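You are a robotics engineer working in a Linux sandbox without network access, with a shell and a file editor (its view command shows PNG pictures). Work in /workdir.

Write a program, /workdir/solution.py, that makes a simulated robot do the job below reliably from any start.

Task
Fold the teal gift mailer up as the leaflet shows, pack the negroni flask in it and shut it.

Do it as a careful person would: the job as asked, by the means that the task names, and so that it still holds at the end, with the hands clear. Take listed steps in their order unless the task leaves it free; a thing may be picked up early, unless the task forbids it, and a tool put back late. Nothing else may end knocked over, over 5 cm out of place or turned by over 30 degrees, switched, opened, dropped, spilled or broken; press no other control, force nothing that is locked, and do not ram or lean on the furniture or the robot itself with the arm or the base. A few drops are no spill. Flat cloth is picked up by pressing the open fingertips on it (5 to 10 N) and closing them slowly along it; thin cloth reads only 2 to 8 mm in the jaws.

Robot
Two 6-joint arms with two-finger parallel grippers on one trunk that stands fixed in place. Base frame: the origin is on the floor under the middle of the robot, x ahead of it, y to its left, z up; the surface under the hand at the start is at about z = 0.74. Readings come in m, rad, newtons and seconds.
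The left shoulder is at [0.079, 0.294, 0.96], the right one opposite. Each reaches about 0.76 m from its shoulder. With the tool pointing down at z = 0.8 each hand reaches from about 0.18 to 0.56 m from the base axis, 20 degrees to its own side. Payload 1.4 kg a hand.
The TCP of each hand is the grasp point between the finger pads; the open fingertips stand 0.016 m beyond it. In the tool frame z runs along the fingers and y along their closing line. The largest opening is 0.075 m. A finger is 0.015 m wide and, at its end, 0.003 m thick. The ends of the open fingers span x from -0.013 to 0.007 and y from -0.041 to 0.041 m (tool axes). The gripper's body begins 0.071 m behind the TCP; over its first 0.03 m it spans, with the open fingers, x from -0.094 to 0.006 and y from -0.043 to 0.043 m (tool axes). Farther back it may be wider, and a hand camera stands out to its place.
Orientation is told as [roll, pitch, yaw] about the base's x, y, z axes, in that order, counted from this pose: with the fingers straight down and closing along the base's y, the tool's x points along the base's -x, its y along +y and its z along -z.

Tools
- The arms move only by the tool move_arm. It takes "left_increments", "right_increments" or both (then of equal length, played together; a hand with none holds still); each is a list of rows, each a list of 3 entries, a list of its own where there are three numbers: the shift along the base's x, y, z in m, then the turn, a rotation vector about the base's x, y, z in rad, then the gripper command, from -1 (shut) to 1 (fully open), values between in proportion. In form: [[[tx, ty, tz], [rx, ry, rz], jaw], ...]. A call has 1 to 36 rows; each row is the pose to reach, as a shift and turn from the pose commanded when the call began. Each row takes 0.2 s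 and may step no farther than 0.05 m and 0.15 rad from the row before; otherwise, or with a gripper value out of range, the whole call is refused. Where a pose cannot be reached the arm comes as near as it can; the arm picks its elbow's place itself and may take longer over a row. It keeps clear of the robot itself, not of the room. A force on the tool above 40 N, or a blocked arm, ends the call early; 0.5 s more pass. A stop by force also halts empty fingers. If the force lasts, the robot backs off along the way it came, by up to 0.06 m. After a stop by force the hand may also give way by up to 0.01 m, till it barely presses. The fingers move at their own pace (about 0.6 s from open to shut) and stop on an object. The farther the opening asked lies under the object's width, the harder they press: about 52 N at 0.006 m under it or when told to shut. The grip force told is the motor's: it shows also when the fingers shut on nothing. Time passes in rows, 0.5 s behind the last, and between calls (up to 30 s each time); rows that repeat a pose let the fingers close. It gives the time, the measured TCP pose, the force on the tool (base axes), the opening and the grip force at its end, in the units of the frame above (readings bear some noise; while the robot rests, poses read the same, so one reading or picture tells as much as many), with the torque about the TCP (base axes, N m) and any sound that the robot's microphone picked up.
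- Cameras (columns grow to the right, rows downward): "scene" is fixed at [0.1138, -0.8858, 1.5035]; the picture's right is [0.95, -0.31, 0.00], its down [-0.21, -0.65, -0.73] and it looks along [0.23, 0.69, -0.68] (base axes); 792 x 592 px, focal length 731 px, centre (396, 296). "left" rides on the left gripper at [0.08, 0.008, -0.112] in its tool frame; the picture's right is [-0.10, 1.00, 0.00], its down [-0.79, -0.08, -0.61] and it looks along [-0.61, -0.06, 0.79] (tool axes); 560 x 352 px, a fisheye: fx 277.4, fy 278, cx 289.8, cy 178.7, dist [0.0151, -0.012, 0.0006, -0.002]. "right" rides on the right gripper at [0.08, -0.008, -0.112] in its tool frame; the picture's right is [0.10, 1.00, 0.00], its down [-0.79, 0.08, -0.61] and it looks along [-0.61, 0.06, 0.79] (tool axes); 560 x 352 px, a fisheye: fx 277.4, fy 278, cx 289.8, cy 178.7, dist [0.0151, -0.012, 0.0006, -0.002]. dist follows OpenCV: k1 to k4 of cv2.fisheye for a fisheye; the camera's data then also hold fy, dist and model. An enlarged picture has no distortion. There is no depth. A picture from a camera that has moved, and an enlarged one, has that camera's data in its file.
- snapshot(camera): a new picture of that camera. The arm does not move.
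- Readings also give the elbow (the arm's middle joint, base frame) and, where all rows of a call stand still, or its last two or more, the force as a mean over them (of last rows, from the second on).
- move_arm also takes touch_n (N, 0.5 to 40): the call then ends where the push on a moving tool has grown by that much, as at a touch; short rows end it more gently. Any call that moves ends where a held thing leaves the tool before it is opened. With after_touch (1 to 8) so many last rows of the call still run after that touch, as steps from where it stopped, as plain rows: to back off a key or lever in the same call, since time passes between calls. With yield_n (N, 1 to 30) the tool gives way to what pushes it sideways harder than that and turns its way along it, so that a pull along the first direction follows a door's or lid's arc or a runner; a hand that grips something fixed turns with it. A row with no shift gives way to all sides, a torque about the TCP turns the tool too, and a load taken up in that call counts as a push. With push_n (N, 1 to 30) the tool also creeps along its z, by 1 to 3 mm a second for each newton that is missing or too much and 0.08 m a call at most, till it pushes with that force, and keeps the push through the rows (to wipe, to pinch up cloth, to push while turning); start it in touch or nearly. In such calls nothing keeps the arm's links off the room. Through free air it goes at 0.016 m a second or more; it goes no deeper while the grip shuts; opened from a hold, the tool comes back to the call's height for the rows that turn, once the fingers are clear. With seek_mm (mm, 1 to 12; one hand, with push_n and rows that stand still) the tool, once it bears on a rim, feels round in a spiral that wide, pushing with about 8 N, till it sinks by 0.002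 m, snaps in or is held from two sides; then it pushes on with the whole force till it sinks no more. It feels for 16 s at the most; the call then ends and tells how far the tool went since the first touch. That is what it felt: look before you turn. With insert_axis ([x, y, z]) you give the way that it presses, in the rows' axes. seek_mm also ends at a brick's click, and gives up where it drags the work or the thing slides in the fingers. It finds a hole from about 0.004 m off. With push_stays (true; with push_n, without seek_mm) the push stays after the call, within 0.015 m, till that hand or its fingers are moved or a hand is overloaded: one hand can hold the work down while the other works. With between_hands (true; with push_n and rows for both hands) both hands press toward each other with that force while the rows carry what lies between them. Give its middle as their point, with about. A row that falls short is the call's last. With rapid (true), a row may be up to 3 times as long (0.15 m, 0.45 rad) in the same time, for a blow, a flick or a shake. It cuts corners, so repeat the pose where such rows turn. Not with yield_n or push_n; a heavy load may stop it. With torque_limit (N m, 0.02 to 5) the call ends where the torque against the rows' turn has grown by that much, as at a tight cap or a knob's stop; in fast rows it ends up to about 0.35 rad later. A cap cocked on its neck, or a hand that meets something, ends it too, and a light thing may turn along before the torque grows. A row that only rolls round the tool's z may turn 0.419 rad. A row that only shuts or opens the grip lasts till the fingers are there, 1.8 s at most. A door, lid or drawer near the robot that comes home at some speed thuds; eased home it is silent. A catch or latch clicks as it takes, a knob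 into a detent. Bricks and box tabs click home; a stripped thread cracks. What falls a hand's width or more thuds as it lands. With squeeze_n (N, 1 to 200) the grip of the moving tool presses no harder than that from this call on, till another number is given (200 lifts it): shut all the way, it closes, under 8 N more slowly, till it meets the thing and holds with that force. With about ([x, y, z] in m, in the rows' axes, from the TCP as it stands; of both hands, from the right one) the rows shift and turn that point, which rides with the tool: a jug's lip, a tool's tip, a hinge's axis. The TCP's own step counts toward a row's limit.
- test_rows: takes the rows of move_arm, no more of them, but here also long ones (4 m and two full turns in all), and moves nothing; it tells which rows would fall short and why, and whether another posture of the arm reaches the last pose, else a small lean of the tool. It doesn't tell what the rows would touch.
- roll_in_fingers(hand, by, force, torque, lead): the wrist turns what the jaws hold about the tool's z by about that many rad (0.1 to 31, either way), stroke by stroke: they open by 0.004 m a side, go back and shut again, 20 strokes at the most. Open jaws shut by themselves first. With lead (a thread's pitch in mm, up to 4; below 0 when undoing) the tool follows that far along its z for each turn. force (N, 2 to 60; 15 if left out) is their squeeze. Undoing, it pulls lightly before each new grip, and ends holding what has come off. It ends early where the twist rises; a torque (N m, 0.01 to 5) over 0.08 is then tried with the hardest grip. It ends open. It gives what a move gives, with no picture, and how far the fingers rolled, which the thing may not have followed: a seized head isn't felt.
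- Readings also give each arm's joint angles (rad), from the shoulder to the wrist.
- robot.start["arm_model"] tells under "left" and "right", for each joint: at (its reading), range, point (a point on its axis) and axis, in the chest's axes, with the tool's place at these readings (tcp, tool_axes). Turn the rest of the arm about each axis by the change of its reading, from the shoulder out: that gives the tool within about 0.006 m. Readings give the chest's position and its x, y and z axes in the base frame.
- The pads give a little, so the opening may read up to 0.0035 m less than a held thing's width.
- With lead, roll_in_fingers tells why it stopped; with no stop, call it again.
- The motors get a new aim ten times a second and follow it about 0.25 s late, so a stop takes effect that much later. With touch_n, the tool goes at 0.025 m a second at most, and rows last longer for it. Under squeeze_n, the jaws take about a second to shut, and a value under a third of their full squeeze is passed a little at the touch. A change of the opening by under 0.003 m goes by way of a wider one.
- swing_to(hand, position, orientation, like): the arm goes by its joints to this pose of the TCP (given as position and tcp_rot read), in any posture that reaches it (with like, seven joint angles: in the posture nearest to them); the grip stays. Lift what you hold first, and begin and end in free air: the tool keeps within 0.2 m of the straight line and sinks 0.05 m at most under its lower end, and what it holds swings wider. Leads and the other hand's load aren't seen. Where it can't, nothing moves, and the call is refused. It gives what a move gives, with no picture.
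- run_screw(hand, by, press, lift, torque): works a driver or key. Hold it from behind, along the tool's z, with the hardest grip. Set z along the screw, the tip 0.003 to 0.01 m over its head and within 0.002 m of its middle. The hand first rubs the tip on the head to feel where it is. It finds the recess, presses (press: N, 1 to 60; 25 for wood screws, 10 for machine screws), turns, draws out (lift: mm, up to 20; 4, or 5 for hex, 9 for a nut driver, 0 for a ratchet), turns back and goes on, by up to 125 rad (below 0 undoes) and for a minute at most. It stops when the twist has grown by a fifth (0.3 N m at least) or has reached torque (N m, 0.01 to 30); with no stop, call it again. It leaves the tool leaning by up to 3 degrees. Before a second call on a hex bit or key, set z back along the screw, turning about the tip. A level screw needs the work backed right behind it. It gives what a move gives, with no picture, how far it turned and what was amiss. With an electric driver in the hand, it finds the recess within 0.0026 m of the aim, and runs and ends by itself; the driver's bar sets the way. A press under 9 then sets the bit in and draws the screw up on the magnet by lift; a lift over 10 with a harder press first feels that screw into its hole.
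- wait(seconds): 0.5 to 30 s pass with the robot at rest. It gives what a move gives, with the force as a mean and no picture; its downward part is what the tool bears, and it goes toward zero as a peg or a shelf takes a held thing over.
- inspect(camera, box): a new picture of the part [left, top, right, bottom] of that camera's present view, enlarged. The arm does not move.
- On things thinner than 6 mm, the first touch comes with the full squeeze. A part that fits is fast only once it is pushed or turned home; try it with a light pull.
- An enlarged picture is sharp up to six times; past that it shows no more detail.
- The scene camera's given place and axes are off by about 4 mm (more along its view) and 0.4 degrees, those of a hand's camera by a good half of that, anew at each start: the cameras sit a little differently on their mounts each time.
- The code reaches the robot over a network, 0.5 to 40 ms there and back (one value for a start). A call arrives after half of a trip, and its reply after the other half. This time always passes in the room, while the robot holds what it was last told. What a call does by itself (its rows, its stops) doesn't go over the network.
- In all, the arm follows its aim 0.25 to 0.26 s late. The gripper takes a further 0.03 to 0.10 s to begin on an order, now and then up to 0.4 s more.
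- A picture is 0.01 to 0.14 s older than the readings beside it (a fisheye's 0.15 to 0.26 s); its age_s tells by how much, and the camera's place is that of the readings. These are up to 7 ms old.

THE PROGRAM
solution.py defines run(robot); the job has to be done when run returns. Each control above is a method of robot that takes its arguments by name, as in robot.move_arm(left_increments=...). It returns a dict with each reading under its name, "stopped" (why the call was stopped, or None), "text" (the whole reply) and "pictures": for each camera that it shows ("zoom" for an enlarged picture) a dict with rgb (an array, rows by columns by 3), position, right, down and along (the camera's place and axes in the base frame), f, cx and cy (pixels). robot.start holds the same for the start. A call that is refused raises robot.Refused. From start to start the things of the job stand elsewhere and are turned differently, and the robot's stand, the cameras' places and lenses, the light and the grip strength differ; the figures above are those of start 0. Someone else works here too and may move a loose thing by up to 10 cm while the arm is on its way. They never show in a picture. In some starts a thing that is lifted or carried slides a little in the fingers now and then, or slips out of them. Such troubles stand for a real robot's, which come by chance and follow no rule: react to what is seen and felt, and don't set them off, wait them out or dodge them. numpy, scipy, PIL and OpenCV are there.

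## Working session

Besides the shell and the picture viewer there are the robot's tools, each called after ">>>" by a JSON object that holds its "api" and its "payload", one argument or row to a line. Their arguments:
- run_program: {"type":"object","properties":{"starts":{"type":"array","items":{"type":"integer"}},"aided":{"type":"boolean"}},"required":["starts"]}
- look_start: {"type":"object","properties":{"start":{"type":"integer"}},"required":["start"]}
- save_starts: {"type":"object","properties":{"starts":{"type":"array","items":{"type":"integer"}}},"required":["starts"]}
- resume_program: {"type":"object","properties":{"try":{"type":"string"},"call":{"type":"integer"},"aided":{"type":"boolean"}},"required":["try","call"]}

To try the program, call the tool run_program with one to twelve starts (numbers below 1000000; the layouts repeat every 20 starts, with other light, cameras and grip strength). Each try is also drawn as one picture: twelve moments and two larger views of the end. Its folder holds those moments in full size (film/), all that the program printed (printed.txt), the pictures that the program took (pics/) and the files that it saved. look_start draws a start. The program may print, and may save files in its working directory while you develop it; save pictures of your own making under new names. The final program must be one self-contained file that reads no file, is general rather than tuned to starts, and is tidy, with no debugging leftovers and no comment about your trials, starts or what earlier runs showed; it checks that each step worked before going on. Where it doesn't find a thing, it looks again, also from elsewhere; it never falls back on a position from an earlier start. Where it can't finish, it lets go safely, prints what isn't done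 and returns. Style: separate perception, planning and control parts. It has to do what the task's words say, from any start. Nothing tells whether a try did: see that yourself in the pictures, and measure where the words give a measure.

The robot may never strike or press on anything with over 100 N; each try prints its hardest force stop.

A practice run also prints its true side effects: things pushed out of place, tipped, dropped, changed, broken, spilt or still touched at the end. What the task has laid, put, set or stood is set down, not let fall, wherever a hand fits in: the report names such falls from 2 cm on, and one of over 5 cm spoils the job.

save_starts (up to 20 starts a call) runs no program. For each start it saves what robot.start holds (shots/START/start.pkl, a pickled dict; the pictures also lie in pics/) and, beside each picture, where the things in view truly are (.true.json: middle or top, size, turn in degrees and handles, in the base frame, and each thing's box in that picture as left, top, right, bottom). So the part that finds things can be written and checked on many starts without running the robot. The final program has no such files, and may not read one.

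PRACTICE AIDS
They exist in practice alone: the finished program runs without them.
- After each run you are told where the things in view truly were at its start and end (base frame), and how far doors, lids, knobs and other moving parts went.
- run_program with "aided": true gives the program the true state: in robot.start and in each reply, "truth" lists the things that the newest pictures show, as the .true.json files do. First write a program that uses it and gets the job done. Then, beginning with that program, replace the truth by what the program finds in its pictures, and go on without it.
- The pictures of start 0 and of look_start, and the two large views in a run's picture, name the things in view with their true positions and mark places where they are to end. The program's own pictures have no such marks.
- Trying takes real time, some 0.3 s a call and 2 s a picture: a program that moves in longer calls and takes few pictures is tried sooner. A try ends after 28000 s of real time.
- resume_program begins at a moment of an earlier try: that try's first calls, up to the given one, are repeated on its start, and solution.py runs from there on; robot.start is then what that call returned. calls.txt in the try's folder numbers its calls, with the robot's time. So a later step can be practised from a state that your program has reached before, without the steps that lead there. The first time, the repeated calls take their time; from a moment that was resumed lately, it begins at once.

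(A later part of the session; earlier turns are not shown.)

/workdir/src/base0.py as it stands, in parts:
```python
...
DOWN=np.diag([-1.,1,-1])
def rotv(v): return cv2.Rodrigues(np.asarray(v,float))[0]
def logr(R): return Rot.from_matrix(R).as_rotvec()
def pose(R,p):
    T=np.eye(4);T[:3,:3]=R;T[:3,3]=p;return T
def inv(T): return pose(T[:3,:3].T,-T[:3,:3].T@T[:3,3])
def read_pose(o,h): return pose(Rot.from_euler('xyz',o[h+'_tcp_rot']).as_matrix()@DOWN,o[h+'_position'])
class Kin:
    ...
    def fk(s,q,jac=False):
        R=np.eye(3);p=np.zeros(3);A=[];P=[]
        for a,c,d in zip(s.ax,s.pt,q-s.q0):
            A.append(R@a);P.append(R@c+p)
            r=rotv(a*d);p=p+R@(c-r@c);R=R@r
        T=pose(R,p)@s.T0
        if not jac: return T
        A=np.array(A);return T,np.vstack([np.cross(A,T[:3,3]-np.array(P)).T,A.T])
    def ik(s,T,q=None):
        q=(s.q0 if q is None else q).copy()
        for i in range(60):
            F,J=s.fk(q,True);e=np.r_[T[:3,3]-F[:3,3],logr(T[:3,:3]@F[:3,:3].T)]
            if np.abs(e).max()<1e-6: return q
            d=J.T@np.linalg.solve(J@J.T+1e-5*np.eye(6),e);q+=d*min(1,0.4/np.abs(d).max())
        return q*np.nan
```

>>> {"api": "run_program", "payload": {
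  "starts": [0,11],
  "aided": true
}}

```text
start 0: the program ran to its end; ended at 88 s after 82 calls; force stops 4, the hardest at 78 N; side effects: none; picture: runs/004_start0/film.png
truly, at the start (base frame, m): teal gift mailer middle [0.29, -0.026, 0.741], turned -94.0 degrees; negroni flask middle [0.45, 0.341, 0.753], turned 97.0 degrees; teal gift mailer inside top [0.294, -0.026, 0.743], turned -94.0 degrees; teal gift mailer left inner wall middle [0.303, 0.156, 0.741], turned to 0.0 degrees (shut 90.0, open 0.0); teal gift mailer left wall top middle [0.301, 0.126, 0.741], turned to 0.0 degrees (shut 90.0, open 0.0); teal gift mailer left outer wall middle [0.299, 0.095, 0.741], turned to -0.0 degrees (shut 90.0, open 0.0); teal gift mailer left back ear middle [0.378, 0.082, 0.741], turned to 0.0 degrees (shut 90.0, open 0.0); teal gift mailer right outer wall middle [0.282, -0.146, 0.741], turned to -0.0 degrees (shut 90.0, open 0.0); teal gift mailer right front ear middle [0.203, -0.133, 0.741], turned to -0.0 degrees (shut 90.0, open 0.0); teal gift mailer front wall middle [0.209, -0.02, 0.741], turned to 0.0 degrees (shut 90.0, open 0.0); teal gift mailer left front ear middle [0.218, 0.093, 0.741], turned to -0.0 degrees (shut 90.0, open 0.0); teal gift mailer right wall top middle [0.28, -0.177, 0.741], turned to 0.0 degrees (shut 90.0, open 0.0); teal gift mailer left lid wing middle [0.459, 0.065, 0.741], turned to 0.0 degrees (shut 90.0, open 0.0); teal gift mailer right back ear middle [0.363, -0.144, 0.741], turned to 0.0 degrees (shut 90.0, open 0.0); teal gift mailer back wall middle [0.372, -0.031, 0.741], turned to -0.0 degrees (shut 90.0, open 0.0); teal gift mailer right inner wall middle [0.278, -0.207, 0.741], turned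 to 0.0 degrees (shut 90.0, open 0.0)
truly, at the end (base frame, m): teal gift mailer middle [0.341, 0.02, 0.742], turned -89.0 degrees; negroni flask middle [0.45, 0.341, 0.753], turned 97.0 degrees; teal gift mailer inside top [0.345, 0.02, 0.743], turned -89.0 degrees; teal gift mailer front wall middle [0.26, 0.018, 0.742], turned to 0.1 degrees (shut 90.0, open 0.0); teal gift mailer right front ear middle [0.264, -0.095, 0.742], turned to 0.2 degrees (shut 90.0, open 0.0); teal gift mailer right outer wall middle [0.344, -0.101, 0.742], turned to -0.0 degrees (shut 90.0, open 0.0); teal gift mailer back wall middle [0.423, 0.022, 0.742], turned to 0.1 degrees (shut 90.0, open 0.0); teal gift mailer left front ear middle [0.259, 0.132, 0.742], turned to 0.0 degrees (shut 90.0, open 0.0); teal gift mailer right wall top middle [0.344, -0.132, 0.742], turned to 1.3 degrees (shut 90.0, open 0.0); teal gift mailer left outer wall middle [0.339, 0.141, 0.742], turned to 0.1 degrees (shut 90.0, open 0.0); teal gift mailer right back ear middle [0.424, -0.092, 0.742], turned to 1.0 degrees (shut 90.0, open 0.0); teal gift mailer right inner wall middle [0.345, -0.162, 0.742], turned to -0.2 degrees (shut 90.0, open 0.0); teal gift mailer left wall top middle [0.338, 0.172, 0.742], turned to 0.0 degrees (shut 90.0, open 0.0); teal gift mailer left back ear middle [0.419, 0.135, 0.742], turned to 1.4 degrees (shut 90.0, open 0.0); teal gift mailer lid middle [0.503, 0.024, 0.742], turned to 0.1 degrees (shut 90.0, open 0.0); teal gift mailer left inner wall middle [0.337, 0.202, 0.742], turned to 0.0 degrees (shut 90.0, open 0.0)
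truly, parts that move: teal gift mailer left inner wall turns from 90 (shut) to 0 (open) degrees: 0 at the start, 0 to 0 on the way, 0 at the end; teal gift mailer left wall top turns from 90 (shut) to 0 (open) degrees: 0 at the start, 0 to 0 on the way, 0 at the end; teal gift mailer left outer wall turns from 90 (shut) to 0 (open) degrees: -0 at the start, -0 to 0.2 on the way, 0.1 at the end; teal gift mailer left back ear turns from 90 (shut) to 0 (open) degrees: 0 at the start, 0 to 1.4 on the way, 1.4 at the end; teal gift mailer right outer wall turns from 90 (shut) to 0 (open) degrees: -0 at the start, -0.1 to 0.5 on the way, -0 at the end; teal gift mailer right front ear turns from 90 (shut) to 0 (open) degrees: -0 at the start, -0 to 0.2 on the way, 0.2 at the end; teal gift mailer front wall turns from 90 (shut) to 0 (open) degrees: 0 at the start, -0.1 to 0.1 on the way, 0.1 at the end; teal gift mailer left front ear turns from 90 (shut) to 0 (open) degrees: -0 at the start, -0 to -0 on the way, 0 at the end
top); the commanded pose is now the measured one
right [  19.3   17.6 -127.1] [ 11.8  12.6 -25.2]
right [ 11.8  12.6 -25.2] [-3.3 -2.5 -2.8]
time: 32.8
left_position: [0.3002, 0.363, 0.9995]
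left_tcp_rot: [0.01, -0.009, 0.001]
left_wrist_force: [0.4, -0.3, 0.4]
left_torque: [0.01, -0.01, 0.0]
left_opening: 0.0
left_finger_force: 39.8
left_joint angles: [-0.215, 0.063, 0.0, 1.682, 1.384, 1.58, -0.213]
left_elbow: [0.0961, 0.3081, 1.2231]
right_position: [0.3151, -0.0999, 0.7593]
right_tcp_rot: [0.099, 0.04, 0.167]
right_wrist_force: [1.9, 0.2, 17.0]
right_torque: [-0.06, -0.12, 0.11]
right_opening: 0.0
right_finger_force: 0.1
right_joint angles: [0.559, 0.649, 0.0, 1.92, 0.571, 1.463, 0.394]
right_elbow: [0.212, -0.2051, 1.1699]
right joints allow a turn about the tool's z of: [1.571, -2.618]
chest position: [-0.0001, 0.0001, 0.9599]
chest axes: [[1.0, 0.0, 0.0001], [0.0, 1.0, -0.0001], [-0.0001, 0.0001, 1.0]]
stops so far: 3, the hardest at 78 N
stopped in row 4 (right hand): the force on the tool passed its limit at 54 N (the readings are from after the stop); the commanded pose is now the measured one
time: 38.1
left_position: [0.3001, 0.363, 0.9994]
left_tcp_rot: [0.01, -0.009, 0.001]
left_wrist_force: [-0.1, -0.2, 0.1]
left_torque: [0.01, -0.01, -0.01]
left_opening: 0.0
left_finger_force: 39.8
left_joint angles: [-0.215, 0.061, 0.0, 1.684, 1.384, 1.58, -0.213]
left_elbow: [0.0961, 0.3081, 1.2231]
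right_position: [0.3461, -0.0766, 0.7633]
right_tcp_rot: [-0.01, 0.202, -0.797]
right_wrist_force: [2.1, -0.6, 10.1]
right_torque: [-0.15, -0.07, -0.06]
right_opening: 0.0
right_finger_force: 0.0
right_joint angles: [0.463, 0.728, 0.0, 1.801, 0.686, 1.381, 1.251]
right_elbow: [0.235, -0.2129, 1.157]
right joints allow a turn about the tool's z of: [0.698, -3.491]
chest position: [-0.0001, 0.0, 0.9599]
chest axes: [[1.0, 0.0, 0.0001], [0.0, 1.0, 0.0], [-0.0001, 0.0, 1.0]]
stops so far: 4, the hardest at 78 N
stopped in row 11 (right hand): the force on the tool passed its limit at 47 N (the readings are from after the stop); the commanded pose is now the measured one
right [-36.    9.3 -48.8] [ 2.4 -0.6 -4.2]
right [ 2.4 -0.6 -4.2] [-3.6 -2.5  1.4]
left [-3.3  3.7 -1. ] [ 1.3 -1.1  1.2]
left [ 1.3 -1.1  1.2] [-0.3  0.5 -0.5]
left [ 0.2 -0.9  0.4] [-1.6  3.6 -1.6]
left [-1.6  3.6 -1.6] [ 2.3 -1.6  0.8]
left [ 10.7 -48.3 -38.1] [ 3.3 -1.7 -0. ]
left [ 3.3 -1.7 -0. ] [-2.2  1.8 -0.1]
left [ 24.8 -12.2  -7.5] [ 1.1 -1.6  1.8]
left [ 1.1 -1.6  1.8] [-0.4 -0.9  0.4]

start 11: the program ran to its end; ended at 96 s after 82 calls; force stops 0; side effects: none; picture: runs/004_start11/film.png
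truly, at the start (base frame, m): teal gift mailer middle [0.318, -0.037, 0.741], turned -87.0 degrees; negroni flask middle [0.543, 0.172, 0.753], turned 168.0 degrees; teal gift mailer inside top [0.322, -0.037, 0.743], turned -87.0 degrees; teal gift mailer right outer wall middle [0.324, -0.158, 0.741], turned to -0.0 degrees (shut 90.0, open 0.0); teal gift mailer back wall middle [0.399, -0.033, 0.741], turned to -0.0 degrees (shut 90.0, open 0.0); teal gift mailer front wall middle [0.237, -0.042, 0.741], turned to -0.0 degrees (shut 90.0, open 0.0); teal gift mailer right back ear middle [0.404, -0.147, 0.741], turned to 0.0 degrees (shut 90.0, open 0.0); teal gift mailer right wall top middle [0.326, -0.189, 0.741], turned to 0.0 degrees (shut 90.0, open 0.0); teal gift mailer right front ear middle [0.244, -0.155, 0.741], turned to -0.0 degrees (shut 90.0, open 0.0); teal gift mailer right inner wall middle [0.327, -0.219, 0.741], turned to 0.0 degrees (shut 90.0, open 0.0); door lever middle [0.039, 0.622, 1.021], turned to -0.0 degrees (shut 0.0, open 40.0); teal gift mailer lid middle [0.479, -0.029, 0.741], turned to -0.0 degrees (shut 90.0, open 0.0); teal gift mailer right lid wing middle [0.485, -0.131, 0.741], turned to 0.0 degrees (shut 90.0, open 0.0); teal gift mailer left outer wall middle [0.311, 0.083, 0.741], turned to -0.0 degrees (shut 90.0, open 0.0); teal gift mailer left back ear middle [0.392, 0.08, 0.741], turned to 0.0 degrees (shut 90.0, open 0.0); teal gift mailer left front ear middle [0.232, 0.072, 0.741], turned to -0.0 degrees (shut 90.0, open 0.0)
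truly, at the end (base frame, m): teal gift mailer middle [0.318, -0.037, 0.741], turned -87.0 degrees; negroni flask middle [0.543, 0.172, 0.753], turned 168.0 degrees; teal gift mailer inside top [0.322, -0.037, 0.743], turned -87.0 degrees; teal gift mailer left back ear middle [0.392, 0.08, 0.741], turned to 0.0 degrees (shut 90.0, open 0.0); teal gift mailer left outer wall middle [0.311, 0.083, 0.741], turned to -0.0 degrees (shut 90.0, open 0.0); teal gift mailer left wall top middle [0.31, 0.114, 0.741], turned to 0.0 degrees (shut 90.0, open 0.0); teal gift mailer left inner wall middle [0.308, 0.144, 0.741], turned to 0.0 degrees (shut 90.0, open 0.0); teal gift mailer back wall middle [0.399, -0.033, 0.741], turned to -0.0 degrees (shut 90.0, open 0.0); teal gift mailer left lid wing middle [0.474, 0.073, 0.741], turned to 0.0 degrees (shut 90.0, open 0.0); teal gift mailer left front ear middle [0.232, 0.072, 0.741], turned to -0.0 degrees (shut 90.0, open 0.0); teal gift mailer lid middle [0.479, -0.029, 0.741], turned to -0.0 degrees (shut 90.0, open 0.0); teal gift mailer front wall middle [0.237, -0.042, 0.741], turned to -0.0 degrees (shut 90.0, open 0.0); teal gift mailer tuck flap middle [0.555, -0.025, 0.741], turned to -0.0 degrees (shut 90.0, open 0.0); teal gift mailer right back ear middle [0.404, -0.147, 0.741], turned to 0.0 degrees (shut 90.0, open 0.0); teal gift mailer right outer wall middle [0.324, -0.158, 0.741], turned to -0.0 degrees (shut 90.0, open 0.0); teal gift mailer right lid wing middle [0.485, -0.131, 0.741], turned to 0.0 degrees (shut 90.0, open 0.0)
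truly, parts that move: teal gift mailer right outer wall turns from 90 (shut) to 0 (open) degrees: -0 at the start, -0 to -0 on the way, -0 at the end; teal gift mailer back wall turns from 90 (shut) to 0 (open) degrees: -0 at the start, -0 to -0 on the way, -0 at the end; teal gift mailer front wall turns from 90 (shut) to 0 (open) degrees: -0 at the start, -0 to -0 on the way, -0 at the end; teal gift mailer right back ear turns from 90 (shut) to 0 (open) degrees: 0 at the start, 0 to 0 on the way, 0 at the end; teal gift mailer right wall top turns from 90 (shut) to 0 (open) degrees: 0 at the start, 0 to 0 on the way, 0 at the end; teal gift mailer right front ear turns from 90 (shut) to 0 (open) degrees: -0 at the start, -0 to -0 on the way, -0 at the end; teal gift mailer right inner wall turns from 90 (shut) to 0 (open) degrees: 0 at the start, 0 to 0 on the way, 0 at the end; door lever turns from 0 (shut) to 40 (open) degrees: -0 at the start, -0 to -0 on the way, -0 at the end
right [-3.1  0.8 -3.8] [ 1.4  0.3 -0.6]
right [ 1.4  0.3 -0.6] [1.2 0.3 0.6]
right [ 4.8  5.3 -3.4] [-2.4 -3.2  1.9]
right [-2.4 -3.2  1.9] [-2.5 -1.4  1.5]
right [-1.7 -4.1 -0.7] [-0.1  1.   0.9]
right [-0.1  1.   0.9] [1.  0.5 0.8]
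right [5.2 3.5 0.2] [-5.5 -2.4 -0.1]
right [-5.5 -2.4 -0.1] [-0.1 -0.   0.5]
left [-40.3 178.6  48.1] [-40.  175.1  45.8]
left [-40.  175.1  45.8] [-40.2 171.5  43.3]
left [-68.9 318.4  57.6] [-2.8 -2.8 -2.8]
left [-2.8 -2.8 -2.8] [ 1.3 -0.5 -1.4]
left [-78.2 290.5  44.5] [10.7 -9.5  6.2]
left [10.7 -9.5  6.2] [-6.1  6.6 -6.2]
left [-58.3 241.3  27.2] [-2.6 -8.2 -0.5]
left [-2.6 -8.2 -0.5] [-2.7  3.8 -2.7]
```

```bash
cd /workdir; ls -lt runs/* | head -30
```

```text
runs/004_start11:
total 22596
drwxr-xr-x 2 agent agent     4096 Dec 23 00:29 film
-rw-r--r-- 1 agent agent 21806778 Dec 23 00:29 log.pkl
-rw-r--r-- 1 agent agent      644 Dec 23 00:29 printed.txt
drwxr-xr-x 2 agent agent     4096 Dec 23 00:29 pics
-rw-r--r-- 1 agent agent     3445 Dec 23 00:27 solution.py
-rw-r--r-- 1 agent agent     1544 Jan  1  1970 calls.txt
-rw-r--r-- 1 agent agent  1309745 Jan  1  1970 film.png

runs/004_start0:
total 22632
drwxr-xr-x 2 agent agent     4096 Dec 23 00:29 film
-rw-r--r-- 1 agent agent 21811449 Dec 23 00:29 log.pkl
-rw-r--r-- 1 agent agent     4682 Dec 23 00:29 printed.txt
drwxr-xr-x 2 agent agent     4096 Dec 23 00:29 pics
-rw-r--r-- 1 agent agent     3445 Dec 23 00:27 solution.py
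-rw-r--r-- 1 agent agent     1542 Jan  1  1970 calls.txt
-rw-r--r-- 1 agent agent  1332758 Jan  1  1970 film.png

runs/003_start0:
total 988
drwxr-xr-x 2 agent agent   4096 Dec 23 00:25 film
-rw-r--r-- 1 agent agent   2260 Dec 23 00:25 printed.txt
drwxr-xr-x 2 agent agent   4096 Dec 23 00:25 pics
-rw-r--r-- 1 agent agent   1395 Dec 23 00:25 solution.py
-rw-r--r-- 1 agent agent    296 Jan  1  1970 calls.txt
-rw-r--r-- 1 agent agent 988753 Jan  1  1970 film.png

runs/002_start0:
```

```bash
cd /workdir; cat > a1.py <<'E'
exec(open('src/base0.py').read())
for s in (0,11):
    st,log=pickle.load(open(f'runs/004_start{s}/log.pkl','rb'))
    n=0
    for i,l in enumerate(log):
        t=[x for x in l['o']['text'].split('\n') if not x.startswith(('left_','right_','chest','time','stops so')) and 'allow a turn' not in x]
        if t and n<7: print(s,i,t,l['o']['stopped']);n+=1
print(log[3]['o'].keys())
E
python3 a1.py
```

```text
0 10 ['right hand out of reach, approached as far as the arm can: row 3 (row 3: joint 4 at its end (1 is at the shoulder); short by 0.004 m and 0.105 rad)'] None
0 11 ['right hand out of reach, approached as far as the arm can: row 1 (row 1: joint 4 at its end (1 is at the shoulder); short by 0.01 m and 0.0 rad)'] None
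0 12 ['right hand out of reach, approached as far as the arm can: row 1 (row 1: joint 4 at its end (1 is at the shoulder); short by 0.014 m and 0.0 rad)'] None
0 13 ['right hand out of reach, approached as far as the arm can: row 6 (row 6: joint 4 at its end (1 is at the shoulder); short by 0.021 m and 0.017 rad)', 'stopped in row 7 (right hand): the force on the tool passed its limit at 78 N (the readings are from after the stop); the commanded pose is now the measured one'] stopped in row 7 (right hand): the force on the tool passed its limit at 78 N (the readings are from after the stop); the commanded pose is now the measured one
0 14 ['stopped in row 3 (right hand): the force on the tool passed its limit at 40 N (the readings are from after the stop); the commanded pose is now the measured one'] stopped in row 3 (right hand): the force on the tool passed its limit at 40 N (the readings are from after the stop); the commanded pose is now the measured one
0 15 ['right hand out of reach, approached as far as the arm can: row 1 (row 1: joint 3, 4 at its end (1 is at the shoulder); short by 0.01 m and 0.122 rad)'] None
0 16 ["right hand out of reach, approached as far as the arm can: row 1 (row 1: the arm can't take that pose from this posture; short by 0.038 m and 0.105 rad)"] None
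11 29 ['left hand out of reach, approached as far as the arm can: row 4 (row 4: joint 4 at its end (1 is at the shoulder); short by 0.016 m and 0.14 rad)'] None
11 30 ['left hand out of reach, approached as far as the arm can: row 1 (row 1: joint 4 at its end (1 is at the shoulder); short by 0.034 m and 0.0 rad)'] None
11 31 ['left hand out of reach, approached as far as the arm can: row 1 (row 1: joint 4 at its end (1 is at the shoulder); short by 0.034 m and 0.0 rad)'] None
11 32 ['left hand out of reach, approached as far as the arm can: row 11 (row 11: joint 6 at its end (1 is at the shoulder); short by 0.003 m and 0.017 rad)'] None
11 35 ['left hand out of reach, approached as far as the arm can: row 12 (row 12: joint 6 at its end (1 is at the shoulder); short by 0.006 m and 0.14 rad)'] None
11 38 ['left hand out of reach, approached as far as the arm can: row 17 (row 17: joint 4 at its end (1 is at the shoulder); short by 0.008 m and 0.07 rad)'] None
11 40 ['left hand out of reach, approached as far as the arm can: row 7 (row 7: joint 4 at its end (1 is at the shoulder); short by 0.007 m and 0.07 rad)'] None
dict_keys(['stopped', 'text', 'time', 'left_position', 'left_tcp_rot', 'left_wrist_force', 'left_torque', 'left_opening', 'left_finger_force', 'left_joint angles', 'left_elbow', 'right_position', 'right_tcp_rot', 'right_wrist_force', 'right_torque', 'right_opening', 'right_finger_force', 'right_joint angles', 'right_elbow', "right joints allow a turn about the tool's z of", 'chest position', 'chest axes', 'truth'])
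```

```bash
cd /workdir; cat > src/card0.py <<'E'
THICK=0.0026
def _mirror(half): return half+[(u,-v) for u,v in half[::-1]]
def _panels():
    P={}
    def add(n,par,hinge,axis,poly): P[n]=dict(parent=par,hinge=np.r_[np.array(hinge)/1000,THICK/2],axis=np.r_[axis,0.],poly=np.array(poly)/1000)
    add('floor',None,(0,0),(1,0),_mirror([(-54,93.2),(54,93.2)]))
    add('front','floor',(-54,0),(0,1),_mirror([(-99,0.01),(-100.4,5.2),(-104.2,9.1),(-109.5,10.5),(-109.5,90.5),(-54,90.5)]))
    add('back','floor',(54,0),(0,-1),_mirror([(54,90.5),(109,90.5)]))
    add('lid','back',(109,0),(0,-1),_mirror([(109,82.3),(213.5,82.3)]))
    add('tuck','lid',(213.5,0),(0,-1),_mirror([(213.5,78.3),(245,78.3),(251.5,76.8),(259,72.3),(263.3,65),(264.7,58)]))
    for n,s in(('L',1),('R',-1)):
        f=lambda poly:[(u,s*v) for u,v in poly]
        ear=[(57.7,90),(57.7,137),(61.5,141),(92,141),(106,117),(108,90)]
        add('fear'+n,'front',(0,s*90),(s,0),f([(-u,v) for u,v in ear]))
        add('bear'+n,'back',(0,s*90),(s,0),f(ear))
        add('outer'+n,'floor',(0,s*93.2),(s,0),f([(-54.5,93.2),(-56,99),(-56,148.3),(56,148.3),(56,99),(54.5,93.2)]))
        add('top'+n,'outer'+n,(0,s*148.3),(s,0),f([(-51.7,148.3),(-51.5,155.2),(51.5,155.2),(51.7,148.3)]))
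        add('inner'+n,'top'+n,(0,s*155.2),(s,0),f([(-51.5,155.2),(-48.7,209.8),(-39,209.8),(-37,212.8),(-20,212.8),(-18,209.8),(18,209.8),(20,212.8),(37,212.8),(39,209.8),(48.7,209.8),(51.5,155.2)]))
        add('wing'+n,'lid',(0,s*82),(s,0),f([(113,82),(114.5,90),(118,98),(125,107),(138,117.5),(157.5,129),(192.5,129),(209,82)]))
    return P
PANELS=_panels()
def project(pic,X):
    if 'dist' in pic:
        r=np.hypot(X[:,0],X[:,1])+1e-12;t=np.arctan2(r,X[:,2]);k=pic['dist'];t2=np.minimum(t,1.4)**2
        g=t*(1+t2*(k[0]+t2*(k[1]+t2*(k[2]+t2*k[3]))))/r
    else: g=1/np.maximum(X[:,2],1e-3)
    return np.c_[X[:,0]*g*pic['f']+pic['cx']-.5,X[:,1]*g*pic.get('fy',pic['f'])+pic['cy']-.5]
def cam_pose(pic): return pose(Rot.from_matrix(np.array([pic['right'],pic['down'],pic['along']]).T).as_matrix(),pic['position'])
def apply(T,X): return X@T[:3,:3].T+T[:3,3]
def flat_outline(step=0.004):
    X=[];N=[];I=[]
    for n,p in PANELS.items():
        poly=p['poly'];sg=np.sign(cv2.contourArea((poly*1000).astype('f'),True))
        for i,(a,b) in enumerate(zip(poly,np.roll(poly,-1,0))):
            L=np.linalg.norm(b-a)
            if L<0.006: continue
            d=(b-a)/L;nn=sg*np.array([d[1],-d[0]]);m=int(L/step)
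            for t in (np.arange(m)+.5)/m:
                x=a+t*(b-a)
                if abs(x[1])>0.211 or any(cv2.pointPolygonTest((o['poly']*1000).astype('f'),tuple((x+nn*0.006)*1000),False)>=0 for o in PANELS.values()): continue
                X.append(np.r_[x,THICK]);N.append(np.r_[nn,0]);I.append(f'{n}{i}')
    return np.array(X),np.array(N),np.array(I)
OX,ON,OI=flat_outline()
def delta(x): return pose(rotv(x[3:]),x[:3])
def fit_flat(pic,T,ranges=(30,20,10,5,3,3)):
    "T: box in camera"
    im=pic['rgb'].astype('f');ch=cv2.GaussianBlur((im[...,1]+im[...,2])/2-im[...,0],(0,0),0.7);lum=im.mean(2);H,W=ch.shape
    for rg in ranges:
        p=project(pic,apply(T,OX));tg=project(pic,apply(T,OX+np.cross([0,0,1],ON)*1e-4))-p;o=project(pic,apply(T,OX+ON*1e-4))-p
        n=np.c_[tg[:,1],-tg[:,0]];n/=np.linalg.norm(n,axis=1)[:,None];n*=np.sign((n*o).sum(1))[:,None]
        s=np.arange(-rg-8,rg+8.1,0.5);Q=(p[:,None]+n[:,None]*s[:,None]).astype('f')
        C=cv2.remap(ch,Q[...,0],Q[...,1],cv2.INTER_LINEAR,borderMode=cv2.BORDER_REPLICATE);Lm=cv2.remap(lum,Q[...,0],Q[...,1],cv2.INTER_LINEAR)
        G=np.roll(C,2,1)-np.roll(C,-2,1);G[:,:16]=0;G[:,-16:]=0
        k=G.argmax(1).clip(16,len(s)-17);r=np.arange(len(k))
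        a,b,c=G[r,k-1],G[r,k],G[r,k+1];d=s[k]+0.25*(a-c)/np.minimum(a-2*b+c,-1e-6)
        q=p+n*d[:,None]
        ok=(b>12)&(Lm[r,k+16]>0.7*Lm[r,k-8])&(q[:,0]>4)&(q[:,0]<W-5)&(q[:,1]>4)&(q[:,1]<H-5)
        f=lambda x:((project(pic,apply(T@delta(x),OX[ok]))-q[ok])*n[ok]).sum(1)
        for it in range(6):
            e=f(np.zeros(6));J=np.array([(f(np.eye(6)[i]*1e-6)-e)/1e-6 for i in range(6)]).T
            w=1/(1+(e/max(rg/6 if it>1 else rg,0.4))**2)
            A=J.T@(J*w[:,None])+np.diag([1e4]*3+[1e2]*3)
            T=T@delta(-np.linalg.solve(A,J.T@(w*e)))
    return T,ok,e,q,A,np.abs((n*o).sum(1))[ok]*10
E
cat > a2.py <<'E'
exec(open('src/base0.py').read());exec(open('src/card0.py').read())
import collections
res=collections.defaultdict(list);out={}
for s in (11,0):
    st,log=pickle.load(open(f'runs/004_start{s}/log.pkl','rb'))
    for i,l in enumerate(log):
        if 'pic' not in l: continue
        tr={t['name']:t for t in l['o']['truth']}
        if 'teal gift mailer' in tr: m=tr['teal gift mailer']
        B=pose(rotv([0,0,np.radians(m['yaw']+90)]),m['centre'][:2]+[0.74])
        pic=l['pic'];C=cam_pose(pic);h=l['hand']
        try: T,ok,e,q,A,sc=fit_flat(pic,inv(C)@B)
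        except Exception as ex: print(i,'fail');continue
        Ct=B@inv(T);Tr=read_pose(l['o'],h);Tt=Ct@inv(C)@Tr
        rms=np.sqrt(np.median(e**2))*1.48 if len(e) else 9
        print(s,i,h,ok.sum(),round(rms,2),'tcp err',(Tt-Tr)[:3,3]*1000,'rot',np.degrees(logr(Tt[:3,:3]@Tr[:3,:3].T)),'tool',np.degrees(logr(Tr[:3,:3].T@Tt[:3,:3])))
        if rms<0.5 and ok.sum()>80:
            for a,b,c in zip(OI[ok],e,sc): res[a].append(-b/c)
            out.setdefault((s,h),[]).append((i,Tr,C,T,B,A))
pickle.dump(out,open('cal1.pkl','wb'))
print({str(k):round(float(np.median(v)),2) for k,v in res.items()})
E
python3 a2.py
```

```text
11 1 right 146 0.28 tcp err [-1.7 -3.4  3.4] rot [ 0.6 -0.  -5.2] tool [-1.4  0.9  4.9]
11 2 right 178 0.18 tcp err [-5.3 -5.2  0.5] rot [-1.4  0.9  1.2] tool [ 1.7 -0.3 -1. ]
11 3 right 199 0.21 tcp err [ 6.6 -3.4 -2.9] rot [-0.5 -0.5 -5.6] tool [ 0.4 -1.5  5.4]
11 4 right 167 0.2 tcp err [-6.  -0.8 -1.7] rot [ 0.9  2.2 -1.8] tool [-2.8  0.6  0.7]
11 7 right 112 0.29 tcp err [ -2.2 -21.5  12.6] rot [-3.8  0.8 -2.4] tool [-0.4  4.5  0.4]
11 8 right 111 0.23 tcp err [ 4.   4.2 -0.3] rot [-1.1 -0.9  4.8] tool [ 1.6 -1.8 -4.4]
11 9 right 161 0.13 tcp err [-0.5 -8.2 -1.4] rot [-3.  -0.2  4. ] tool [ 3.6 -1.1 -3.3]
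11 10 right 183 0.16 tcp err [ 9.3 17.5 -9.4] rot [ 2.8 -2.1 -2.4] tool [-4.  -0.4  1.4]
11 13 right 197 0.19 tcp err [-6.6 -8.5 -0.9] rot [-0.8  2.  -2.4] tool [-1.2  2.7  1.5]
11 14 right 176 0.27 tcp err [ 5.6  0.1 -6.7] rot [ 1.5 -4.9 -3.2] tool [ 4.2 -1.4  4.1]
11 15 right 128 0.22 tcp err [-2.2 -1.4  5.3] rot [0.1 2.2 4.9] tool [-0.4  0.4 -5.4]
11 16 right 182 0.29 tcp err [ 1.8 -9.8 -2.9] rot [-2.   0.7 -5.1] tool [0.8 3.1 4.5]
11 19 right 127 0.22 tcp err [ 3.  -3.7 -0.7] rot [ 0.  -0.3 -2.1] tool [-0.1  0.3  2.1]
11 20 right 167 0.18 tcp err [ 1.7  2.4 -3.1] rot [-0.8  1.   5. ] tool [ 0.3 -0.1 -5.2]
11 21 right 216 0.19 tcp err [-3.  -7.3 -2.3] rot [-3.6 -0.3  3.1] tool [ 3.5  0.4 -3.2]
11 22 right 213 0.19 tcp err [4.4 4.3 1.1] rot [ 0.4 -1.7 -6.1] tool [-0.2 -3.8  5.1]
11 26 left 190 0.23 tcp err [-3.2 13.7  4.5] rot [ 0.9 -1.   0.2] tool [-0.8 -1.2  0.1]
11 27 left 195 0.17 tcp err [ 5.1 -3.5 -1.9] rot [ 0.7 -2.9  5.3] tool [-3.  -1.7 -5. ]
11 28 left 199 0.26 tcp err [-0.7 -5.1 -2.8] rot [-0.3 -2.2  1.3] tool [-1.7 -0.4 -1.9]
11 29 left 173 0.23 tcp err [ 3.5 -2.7 -3. ] rot [ 0.3 -2.8  0. ] tool [-2.6 -0.9 -0.6]
11 32 left 226 0.13 tcp err [-2.  -6.5  2.5] rot [-3.9 -2.8  6.3] tool [ 0.4  0.4 -7.9]
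11 33 left 309 0.19 tcp err [-0.7  9.3  1.2] rot [ 2.8 -0.9 -2. ] tool [-2.9 -0.7  2.1]
11 34 left 269 0.13 tcp err [-0.7 -4.6  5.3] rot [-0.1 -0.2  5. ] tool [-0.1 -0.3 -5. ]
11 35 left 204 0.14 tcp err [-2.3  6.8  4.5] rot [ 0.6 -0.9  3. ] tool [-0.5  1.7 -2.7]
11 38 left 196 0.18 tcp err [ 3.4  6.7 -2.3] rot [ 1.7 -2.3 -0.7] tool [-1.2 -2.7 -0.1]
11 39 left 121 0.14 tcp err [ 3.6  3.  -1.1] rot [ 1.3 -2.3  4.4] tool [-0.8 -0.7 -5. ]
11 40 left 330 0.13 tcp err [ 2.1 11.5 -2.8] rot [ 2.8 -1.3 -0.3] tool [-2.8 -1.3 -0.3]
11 41 left 133 0.13 tcp err [-7.7  5.5  4.4] rot [0.4 1.1 5.8] tool [ 1.6  2.  -5.3]
11 44 left 212 0.15 tcp err [  6.8 -10.8   2.4] rot [-1.  -0.2 -0.4] tool [-0.5 -0.9 -0.4]
11 45 left 222 0.13 tcp err [5.9 4.4 7.3] rot [-0.  -5.1  5.5] tool [-2.9  3.8 -5.7]
11 46 left 103 0.14 tcp err [-14.    5.9   1.2] rot [-0.1  3.1 -0.9] tool [ 2.  -2.   1.6]
11 47 left 204 0.11 tcp err [ 7.4  7.9 10. ] rot [ 1.2 -4.5  4.8] tool [-2.   4.9 -4. ]
0 1 right 125 0.21 tcp err [ 0.8 -2.5 14.4] rot [-4.2  0.1  1.9] tool [ 4.6 -0.4 -0.5]
0 2 right 229 0.27 tcp err [  8.7 -15.    0.2] rot [-5.6 -0.7 -2.6] tool [0.8 6.  1.4]
0 3 right 189 0.24 tcp err [ 10.6 -15.2   1.2] rot [-6.3 -1.5  1.4] tool [2.7 6.  0.8]
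0 4 right 164 0.16 tcp err [ 0.5 -7.8 -6. ] rot [-4.3  2.3  5.9] tool [ 5.6 -0.6 -5.2]
0 7 right 206 0.2 tcp err [ 9.8 -9.5 -5.2] rot [-5.1  0.1 -3.1] tool [3.7 2.3 4.1]
0 8 right 214 0.17 tcp err [ 10.3 -18.6  -5.5] rot [-4.7  0.4  5.4] tool [ 2.4 -4.  -5.4]
0 9 right 185 0.22 tcp err [10.4 -1.9 -5.5] rot [-5.7 -0.8  0.6] tool [ 2.4 -5.2  1.1]
0 10 right 184 0.23 tcp err [  7.9 -10.5  -1. ] rot [-5.4  0.9  0.3] tool [ 4.6 -2.8  0.7]
0 13 right 131 0.29 tcp err [ -8.5 -23.7 -28.2] rot [-4.3  3.   2.7] tool [ 5.1  1.3 -2.4]
0 14 right 152 0.31 tcp err [ 19.4 -16.4   8.5] rot [-2.8 -3.1 -2.6] tool [ 0.7 -4.2  2.6]
0 15 right 17 1.54 tcp err [10.2 13.8 -4.4] rot [-8.7 -1.3 -8.2] tool [ 6.5 -5.5  8.4]
0 16 right 22 1.1 tcp err [40.9  9.9 -8.8] rot [-5.1 19.8  5.8] tool [14.4 14.8 -4.9]
0 19 right 125 0.28 tcp err [  6.  -10.   -1.9] rot [-8.6  2.  -1. ] tool [8.6 0.8 2.1]
0 20 right 168 0.25 tcp err [  6.8 -12.5  -1.4] rot [-5.6  0.4  3.4] tool [ 5.6  1.6 -3.1]
0 21 right 208 0.22 tcp err [  4.5 -15.3  -2.1] rot [-5.7  1.2  0.7] tool [4.5 3.5 1.4]
0 22 right 109 0.27 tcp err [  7.3 -12.1  -4.1] rot [-4.4  2.   0.7] tool [ 4.5 -1.7  0.3]
0 26 left 239 0.26 tcp err [3.7 7.8 3.3] rot [ 0.5 -2.1  1. ] tool [-1.8  0.2 -1.6]
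0 27 left 209 0.25 tcp err [-2.7  4.  -6.9] rot [ 2.9 -1.4 -2.8] tool [-0.4 -2.7  3.3]
0 28 left 185 0.29 tcp err [ 3.6 -5.9 -8.3] rot [ 1.4 -4.1  2.2] tool [-1.1 -4.1 -2.3]
0 29 left 223 0.22 tcp err [-2.5  3.7 -4.8] rot [ 2.6 -0.8 -2.6] tool [-2.1 -0.7  3.1]
0 32 left 194 0.27 tcp err [ 5.  -2.3 -4.1] rot [ 1.5 -2.7  2. ] tool [-3.1 -0.2 -1.9]
0 33 left 241 0.27 tcp err [ 9.7 -9.3 -8.7] rot [-1.1 -0.4 -0.9] tool [-0.6 -1.2  0.7]
0 34 left 192 0.22 tcp err [ 5.   3.3 -1.8] rot [ 2.7 -3.3 -4.7] tool [-4.9  2.   3.6]
0 35 left 210 0.24 tcp err [ 3.6  3.7 -4.7] rot [ 0.1 -0.5 -6.5] tool [ 0.8 -1.8  6.2]
0 38 left 140 0.22 tcp err [ -4.3  15.  -11.6] rot [ 7.  -2.4 -3. ] tool [-5.2 -5.   3.4]
0 39 left 203 0.26 tcp err [ 1.  -0.4 -7. ] rot [ 1.1 -2.2 -0.9] tool [-1.7 -1.7  0.9]
0 40 left 165 0.26 tcp err [-0.8 -2.7 -9.8] rot [ 2.8 -2.2 -0.8] tool [ 0.3 -2.6  2.6]
0 41 left 144 0.26 tcp err [  4.  -10.7  -4.2] rot [ 0.9 -1.5  3.2] tool [ 0.3 -3.  -2.1]
0 44 left 149 0.23 tcp err [ 5.3 -2.3 -2.8] rot [ 1.4 -1.   1.7] tool [-1.3  1.2 -1.7]
0 45 left 207 0.21 tcp err [-6.4  3.7 -9. ] rot [ 2.2 -2.3 -6.7] tool [-1.7 -2.8  6.6]
0 46 left 172 0.33 tcp err [ 0.8  1.2 -7.2] rot [ 1.4 -2.1 -2.2] tool [-2.  -2.1  1.8]
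0 47 left 245 0.24 tcp err [ -5.6   4.  -11. ] rot [ 3.3 -1.9 -3.4] tool [-2.7 -3.1  3. ]
{'front4': 0.27, 'front6': 0.71, 'back2': 0.78, 'lid0': 1.27, 'lid1': 1.99, 'lid2': 1.57, 'tuck0': -0.2, 'tuck1': -0.67, 'tuck2': -0.96, 'tuck3': -0.94, 'tuck4': -0.44, 'tuck5': 0.04, 'tuck6': -0.44, 'tuck7': -0.98, 'tuck8': -0.87, 'tuck9': -0.73, 'tuck10': -0.26, 'fearL2': -0.13, 'outerL1': -0.28, 'outerL2': 1.58, 'topL0': 0.24, 'innerL0': -0.07, 'innerL1': 0.05, 'wingL6': 0.25, 'bearR2': -0.04, 'bearR3': -0.22, 'bearR4': -0.01, 'wingR1': 0.47, 'wingR2': 0.18, 'wingR3': 0.08, 'wingR4': 0.16, 'wingR5': 0.02, 'wingR6': 0.22, 'bearL3': -0.22, 'bearL4': -0.04, 'wingL1': 0.4, 'wingL2': 0.13, 'wingL3': 0.01, 'wingL4': 0.1, 'wingL5': -0.03, 'fearR2': -0.07, 'fearR3': -0.41, 'fearR4': -0.22, 'outerR1': -0.22, 'outerR2': 1.48, 'outerR3': -0.3, 'topR0': 0.07, 'topR2': 0.04, 'innerR0': -0.02, 'innerR1': 0.08, 'innerR5': 0.1, 'innerR9': 0.07, 'innerR10': 0.09, 'fearL3': -0.32, 'fearL4': -0.09, 'bearL2': 0.03, 'outerL3': -0.22, 'topL2': 0.15, 'innerL5': 0.03, 'innerL9': 0.04, 'innerL10': 0.05, 'back0': 0.16, 'front3': 0.12, 'front7': 0.09}
```

```bash
cd /workdir; cat > a3.py <<'E'
exec(open('src/base0.py').read());exec(open('src/card0.py').read())
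out=pickle.load(open('cal1.pkl','rb'))
f=lambda v,w=5,p=1:' '.join(f'{x:{w}.{p}f}' for x in np.degrees(v))
for (s,h),L in out.items():
    st,log=pickle.load(open(f'runs/004_start{s}/log.pkl','rb'));K=Kin(st,h)
    print(s,h)
    for i,Tr,C,T,B,A in L:
        qs=lambda i:np.array(log[i]['o'][h+'_joint angles'])[[0,1,3,4,5,6]]
        q=K.ik(Tr,qs(i));qt=K.ik(B@inv(T)@inv(C)@Tr,q)
        print(f'{i:2}','q',f(q,4,0),'|mv',f(q-qs(i-1),4,0),'|err',f(qt-q), '|%.1f'%np.abs(np.degrees(q-qs(i))).max())
E
python3 a3.py
```

```text
11 right
 1 q   53   42   68   76  112  -28 |mv   18   19  -15    2   22  -62 |err  -0.9   0.9  -2.4   2.8  -0.8   4.6 |0.1
 2 q   20   33  103   40   80   67 |mv  -33   -9   35  -36  -32   95 |err  -0.0  -0.2  -0.2   1.8   0.9  -1.3 |0.1
 3 q   33   42   65   76   76   -5 |mv   14    9  -38   36   -3  -72 |err  -1.3  -0.5   1.3  -2.1   0.4   4.5 |0.1
 4 q   44   41   76   70  123  -22 |mv   11   -1   11   -6   47  -17 |err  -0.4   0.5  -1.1   2.2  -2.4   1.2 |0.1
 7 q   51   52   76   47  119  -31 |mv    8   11   -0  -23   -5   -8 |err  -1.1  -0.9  -0.3   5.3   1.9   1.4 |0.1
 8 q   35   65   47   72  109    7 |mv  -16   14  -29   26  -10   38 |err   1.1  -0.2   0.7  -1.9   1.7  -3.8 |0.1
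 9 q   26   34  111   33   64   65 |mv  -10  -32   64  -40  -44   58 |err   0.1   1.2  -3.1   4.8   2.7  -4.4 |0.2
10 q   18   22  100   65   75   49 |mv   -8  -11  -11   32   11  -16 |err   1.1   0.4   1.7  -6.0  -2.3   3.5 |0.1
13 q   47   19  130   18  115  -17 |mv   29   -2   30  -49   39  -65 |err  -0.8   0.2  -0.4   3.1  -0.5   2.0 |0.1
14 q   43   41   73   76   97  -49 |mv   -3   22  -57   59  -18  -31 |err  -0.1  -2.3   4.8  -6.6   1.8   3.4 |0.2
15 q   34   56   63   71  106   22 |mv   -9   15  -10   -6    9   70 |err   0.3  -0.4  -0.3   1.0  -0.5  -5.0 |0.1
16 q   42   18  111   34   93  -33 |mv    8  -37   48  -36  -13  -54 |err  -0.8   1.5  -1.4   2.1   2.1   3.9 |0.1
19 q   56   41   93   46  100  -70 |mv   14   22  -18   12    8  -37 |err  -0.6   0.2  -0.2   0.0   0.2   1.5 |0.1
20 q   44   37   89   59  105    1 |mv  -12   -4   -4   13    5   72 |err   0.7   0.9  -0.5  -0.3   0.2  -4.5 |0.1
21 q   25   12  118   36   71   37 |mv  -19  -26   29  -23  -34   36 |err   0.7   0.6  -1.5   3.1   2.8  -3.2 |0.1
22 q   24   25  100   56   69    6 |mv   -1   13  -19   21   -3  -32 |err  -0.2  -2.4   2.9  -4.4   0.4   6.3 |0.1
11 left
26 q   39   31   92   44   90   47 |mv   51   27   -4  -36   -0   58 |err  -0.7  -2.9   3.3  -0.6   1.3  -0.7 |0.2
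27 q   38   65   42   77   79  -28 |mv   -2   34  -50   33  -10  -75 |err   0.2  -1.7   3.2  -4.4   2.0   5.7 |0.2
28 q   51   44   72   79  101  -35 |mv   13  -21   29    1   22   -7 |err   0.8  -0.0   0.5  -1.6   1.0   2.4 |0.1
29 q   48   56   50   87   93  -17 |mv   -3   12  -22    9   -8   18 |err   0.6  -0.7   1.7  -2.5   2.1   1.1 |0.1
32 q   32  -44  152   51  126 -114 |mv  -17 -102  105  -37   33  -98 |err   4.4   4.1  -2.1   1.5   2.0  13.2 |0.1
33 q    4    3  109   69   78    7 |mv  -28   47  -43   19  -48  122 |err   0.1  -0.7  -0.1   0.4   2.9  -1.9 |0.1
34 q   -7    0  119   61   89  -30 |mv  -11   -3   10   -9   11  -37 |err   0.2  -0.5  -0.8   1.0  -0.1   5.2 |0.1
35 q  -12  -36  138   60   86 -117 |mv   -5  -36   19   -1   -3  -87 |err  -1.0  -0.8  -0.3  -0.0   1.0   1.8 |0.0
38 q   -2   28   90   87   93   13 |mv  -56    9  -16   43  -10   66 |err  -0.2  -1.2   1.0  -2.2   1.9  -0.2 |0.1
39 q   18    9  112   77  100  -19 |mv   20  -18   22  -10    7  -31 |err  -1.2  -0.0  -0.1  -1.0   0.9   3.7 |0.1
40 q  -16   18   96   87   83  -17 |mv  -34    9  -16   10  -18    2 |err  -0.7  -0.5   0.3  -1.8   2.6  -0.2 |0.1
41 q    1   -7  136   29   86 -112 |mv   17  -25   40  -58    3  -96 |err   0.7  -0.7  -0.9   2.5   2.7   6.0 |0.1
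44 q   54  -10  157   11  124  -58 |mv   12  -46   62  -19   23   18 |err  -0.0   1.7  -2.0  -0.8  -0.5  -0.3 |0.1
45 q    9  -32  145   53   97 -116 |mv  -45  -22  -12   41  -27  -58 |err   1.1  -1.9   0.9  -3.1   2.7   6.1 |0.1
46 q   41   11  147   -4  140  -79 |mv   32   43    2  -57   43   37 |err   0.4  -4.2   1.7   5.3  -2.2   0.7 |0.1
47 q    9  -29  151   37   94 -116 |mv  -32  -40    4   40  -46  -37 |err   0.9  -1.3   0.6  -3.1   4.0   4.4 |0.1
0 right
 1 q   28   51   69   80   90   33 |mv  -14   36  -11   -5    1   -9 |err   1.2   1.4  -5.2   6.0   3.6   0.7 |0.1
 2 q   57   43   69   78  111  -23 |mv   29   -8    0   -2   21  -56 |err  -1.3   3.7  -3.9   5.3   3.3   2.2 |0.1
 3 q   39   52   63   78   73  -41 |mv  -18   10   -6    0  -38  -18 |err  -0.1   3.1  -5.3   5.0   6.0   0.0 |0.1
 4 q   23   29  110   36   78   69 |mv  -17  -23   47  -41    5  110 |err   0.4   4.1  -6.1   6.7   2.9  -5.7 |0.1
 7 q   36   38   72   73   76   -2 |mv   14    9  -39   38   -3  -72 |err  -0.7   3.3  -4.2   3.3   3.8   2.9 |0.2
 8 q   49   59   48   76   94  106 |mv   13   21  -24    3   19  108 |err  -1.3   4.6  -7.8   6.3   3.5  -6.4 |0.2
 9 q   32   47   72   79   89   91 |mv  -16  -13   24    3   -5  -15 |err   1.0   5.0  -7.9   5.4   4.8   2.1 |0.2
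10 q   34   52   61   84   93   76 |mv    1    5  -10    4    4  -15 |err  -0.2   5.2  -8.6   7.2   3.9   0.8 |0.1
13 q   41   83   13   81   87   63 |mv   10   38  -54   -3   -8  -10 |err  -0.8   6.9  -7.6   5.9   1.3  -3.5 |2.8
14 q   39   89    4   87   87   69 |mv   -2    4   -6    5    0    6 |err  -1.5  -3.4   4.3  -1.7   4.1   1.1 |0.2
19 q   28   37  111   32   79   34 |mv  -11  -22   77  -53   -8  -34 |err   1.0   3.9  -6.9   8.6   6.6   2.3 |0.1
20 q   32   37  110   33   84   23 |mv    4    0   -1    1    5  -12 |err   0.3   2.7  -4.4   5.3   4.7  -3.0 |0.1
21 q   35   66   54   82   81    9 |mv    3   29  -56   50   -3  -14 |err  -0.5   4.5  -6.5   6.3   4.2   0.5 |0.1
22 q   26   42  103   39   79   72 |mv   -9  -24   49  -43   -2   63 |err  -0.8   3.3  -5.5   6.1   3.2  -1.2 |0.1
0 left
26 q   49   38   77   78  104  -27 |mv   61   34  -20   -2   13  -15 |err  -0.6  -1.5   1.9  -1.2   1.8   0.8 |0.0
27 q   44   27  115   29   92  101 |mv   -5  -11   38  -49  -12  128 |err   1.0   0.8  -0.0   0.2   2.8  -2.3 |0.1
28 q   30   59   59   76   80   24 |mv  -14   32  -56   47  -12  -77 |err   1.1  -2.0   4.1  -5.6   2.6   3.9 |0.1
29 q   41   25  102   41   91   48 |mv   11  -33   43  -35   11   24 |err   0.9   0.6  -0.1   0.5   2.1  -2.2 |0.1
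32 q   38   54   65   66   79  -28 |mv   -3   28  -36   25  -12  -76 |err   0.6   0.0   0.5  -2.2   2.7   2.8 |0.1
33 q   52   37   84   73  100  -33 |mv   14  -17   19    7   20   -5 |err  -0.3   2.2  -2.1  -1.5  -0.1  -1.2 |0.1
34 q   32   56   63   78   76  -28 |mv  -20   19  -21    5  -24    5 |err   1.5  -0.4   0.5  -1.0   4.8  -2.0 |0.1
35 q   47   53   60   76  100   67 |mv   15   -3   -3   -2   24   95 |err   0.1  -0.5   1.9  -2.9   1.3  -6.4 |0.1
38 q   46   52   73   41   74   83 |mv   -0   -2   15  -37  -27   14 |err   1.0   1.1  -2.2   5.4   5.9  -3.5 |0.2
39 q   49   71   22   87   85   31 |mv    3   19  -51   47   12  -52 |err   0.8  -2.2   5.7  -4.1   2.4  -0.1 |0.5
40 q   51   33  108    6   88  117 |mv    2  -38   86  -81    2   86 |err   1.2   1.5  -1.2   0.5   3.1  -1.5 |0.1
41 q   38   30  117    8   79   76 |mv  -13   -3    9    3   -9  -41 |err   2.1   1.0  -0.7  -1.5   3.8   4.1 |0.1
44 q   49   33   88   56   82  -37 |mv   17   15  -36   41    5 -106 |err   0.2   1.7  -2.0   0.5   1.8   1.9 |0.1
45 q   35   40   86   52   73   84 |mv  -14    7   -2   -4   -9  121 |err   1.3   0.9  -0.5   0.6   3.0  -5.7 |0.1
46 q   46   73   31   87   83   42 |mv   11   33  -55   35   10  -42 |err   0.9  -0.0   1.1  -1.4   2.7  -0.9 |0.2
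47 q   33   33   95   50   63   75 |mv  -13  -40   64  -37  -20   33 |err   1.3   0.7  -0.3   0.8   3.7  -2.4 |0.1
```

```bash
cd /workdir && cat > src/e2.py <<'E'
def run(robot):
    rng=np.random.default_rng(2)
    st=robot.start;K={h:Kin(st,h) for h in('left','right')}
    cmd={h:pose(DOWN,st[h+'_position']) for h in K};Q={h:K[h].ik(cmd[h]) for h in K}
    log=[]
    tr={t['name']:t for t in st['truth']};c=np.array(tr['teal gift mailer']['centre'])
    def go(h,q,jaw=-1):
        n=1
        while True:
            P=[K[h].fk(Q[h]+(q-Q[h])*i/n) for i in range(n+1)]
            if all(np.linalg.norm((a-b)[:3,3])<0.048 and np.linalg.norm(logr(a[:3,:3]@b[:3,:3].T))<0.145 for a,b in zip(P,P[1:])): break
            n+=1
        o=robot.move_arm(**{h+'_increments':[[list(T[:3,3]-cmd[h][:3,3]),list(logr(T[:3,:3]@cmd[h][:3,:3].T)),jaw] for T in P[1:]+P[-1:]*3]})
        cmd[h]=P[-1];Q[h]=q
        if o['stopped'] or 'reach' in o['text']: print(o['text'][-300:]);raise SystemExit
        log.append(dict(cmd=dict(cmd),Q=dict(Q),hand=h,o={k:v for k,v in o.items() if k!='pictures'}));return o
    def snap(h): log[-1]['pic']=dict(robot.snapshot(camera=h)['pictures'][h])
    park={'left':pose(DOWN,[0.3,0.36,1.0]),'right':pose(DOWN,[0.25,-0.33,1.0])}
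    try:
      for h,g,sg in(('right','left',-1),('left','right',1)):
        go(g,K[g].ik(park[g]))
        k=0
        while k<12:
            R=rotv(np.r_[rng.uniform(-.6,.6,2),0])@rotv([0,0,rng.uniform(-1.7,1.7)-sg*0.6])@DOWN
            T=pose(R,c+[rng.uniform(0.0,0.15),rng.uniform(-.12,.12),rng.uniform(.08,.17)])
            cam=T@[0.08,0,-0.112,1];al=R@[-0.61,0,0.79];hit=cam[:3]+al*(0.74-cam[2])/al[2]
            q=K[h].ik(T)
            if not(np.all(q>K[h].lim[:,0]+.1) and np.all(q<K[h].lim[:,1]-.1)) or al[2]>-0.6 or np.linalg.norm(hit-c-[0.06,0,0])>0.14 or cam[0]<0.2: continue
            go(h,q);snap(h);k+=1
        q=K[h].ik(pose(rotv([0,0.3,0])@DOWN,c+[0.1,0,0.12]))
        a=np.radians([1,1,-1,1,1,1])
        for d in (-8,0,-1,-2,-4,-8,-7,-6,-4,0):
            go(h,q+a*d);snap(h)
    finally: pickle.dump((dict(st),log),open('log.pkl','wb'))
E
cat src/base0.py src/e2.py > solution.py
sed -i 's/(-56,148.3),(56,148.3)/(-55.8,149.8),(55.8,149.8)/; s/(-56,99)/(-55.8,99)/; s/(56,99)/(55.8,99)/; s/(109,82.3),(213.5,82.3)/(109,83.5),(215.3,83.5)/; s/(213.5,78.3),(245,78.3),(251.5,76.8),(259,72.3),(263.3,65),(264.7,58)/(213.5,78.1),(244,78.1),(251.3,76),(258.3,71.6),(262.6,64.6),(264.7,57)/; s/(106,117)/(105.6,117)/' src/card0.py
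```

```text
(no output)
```

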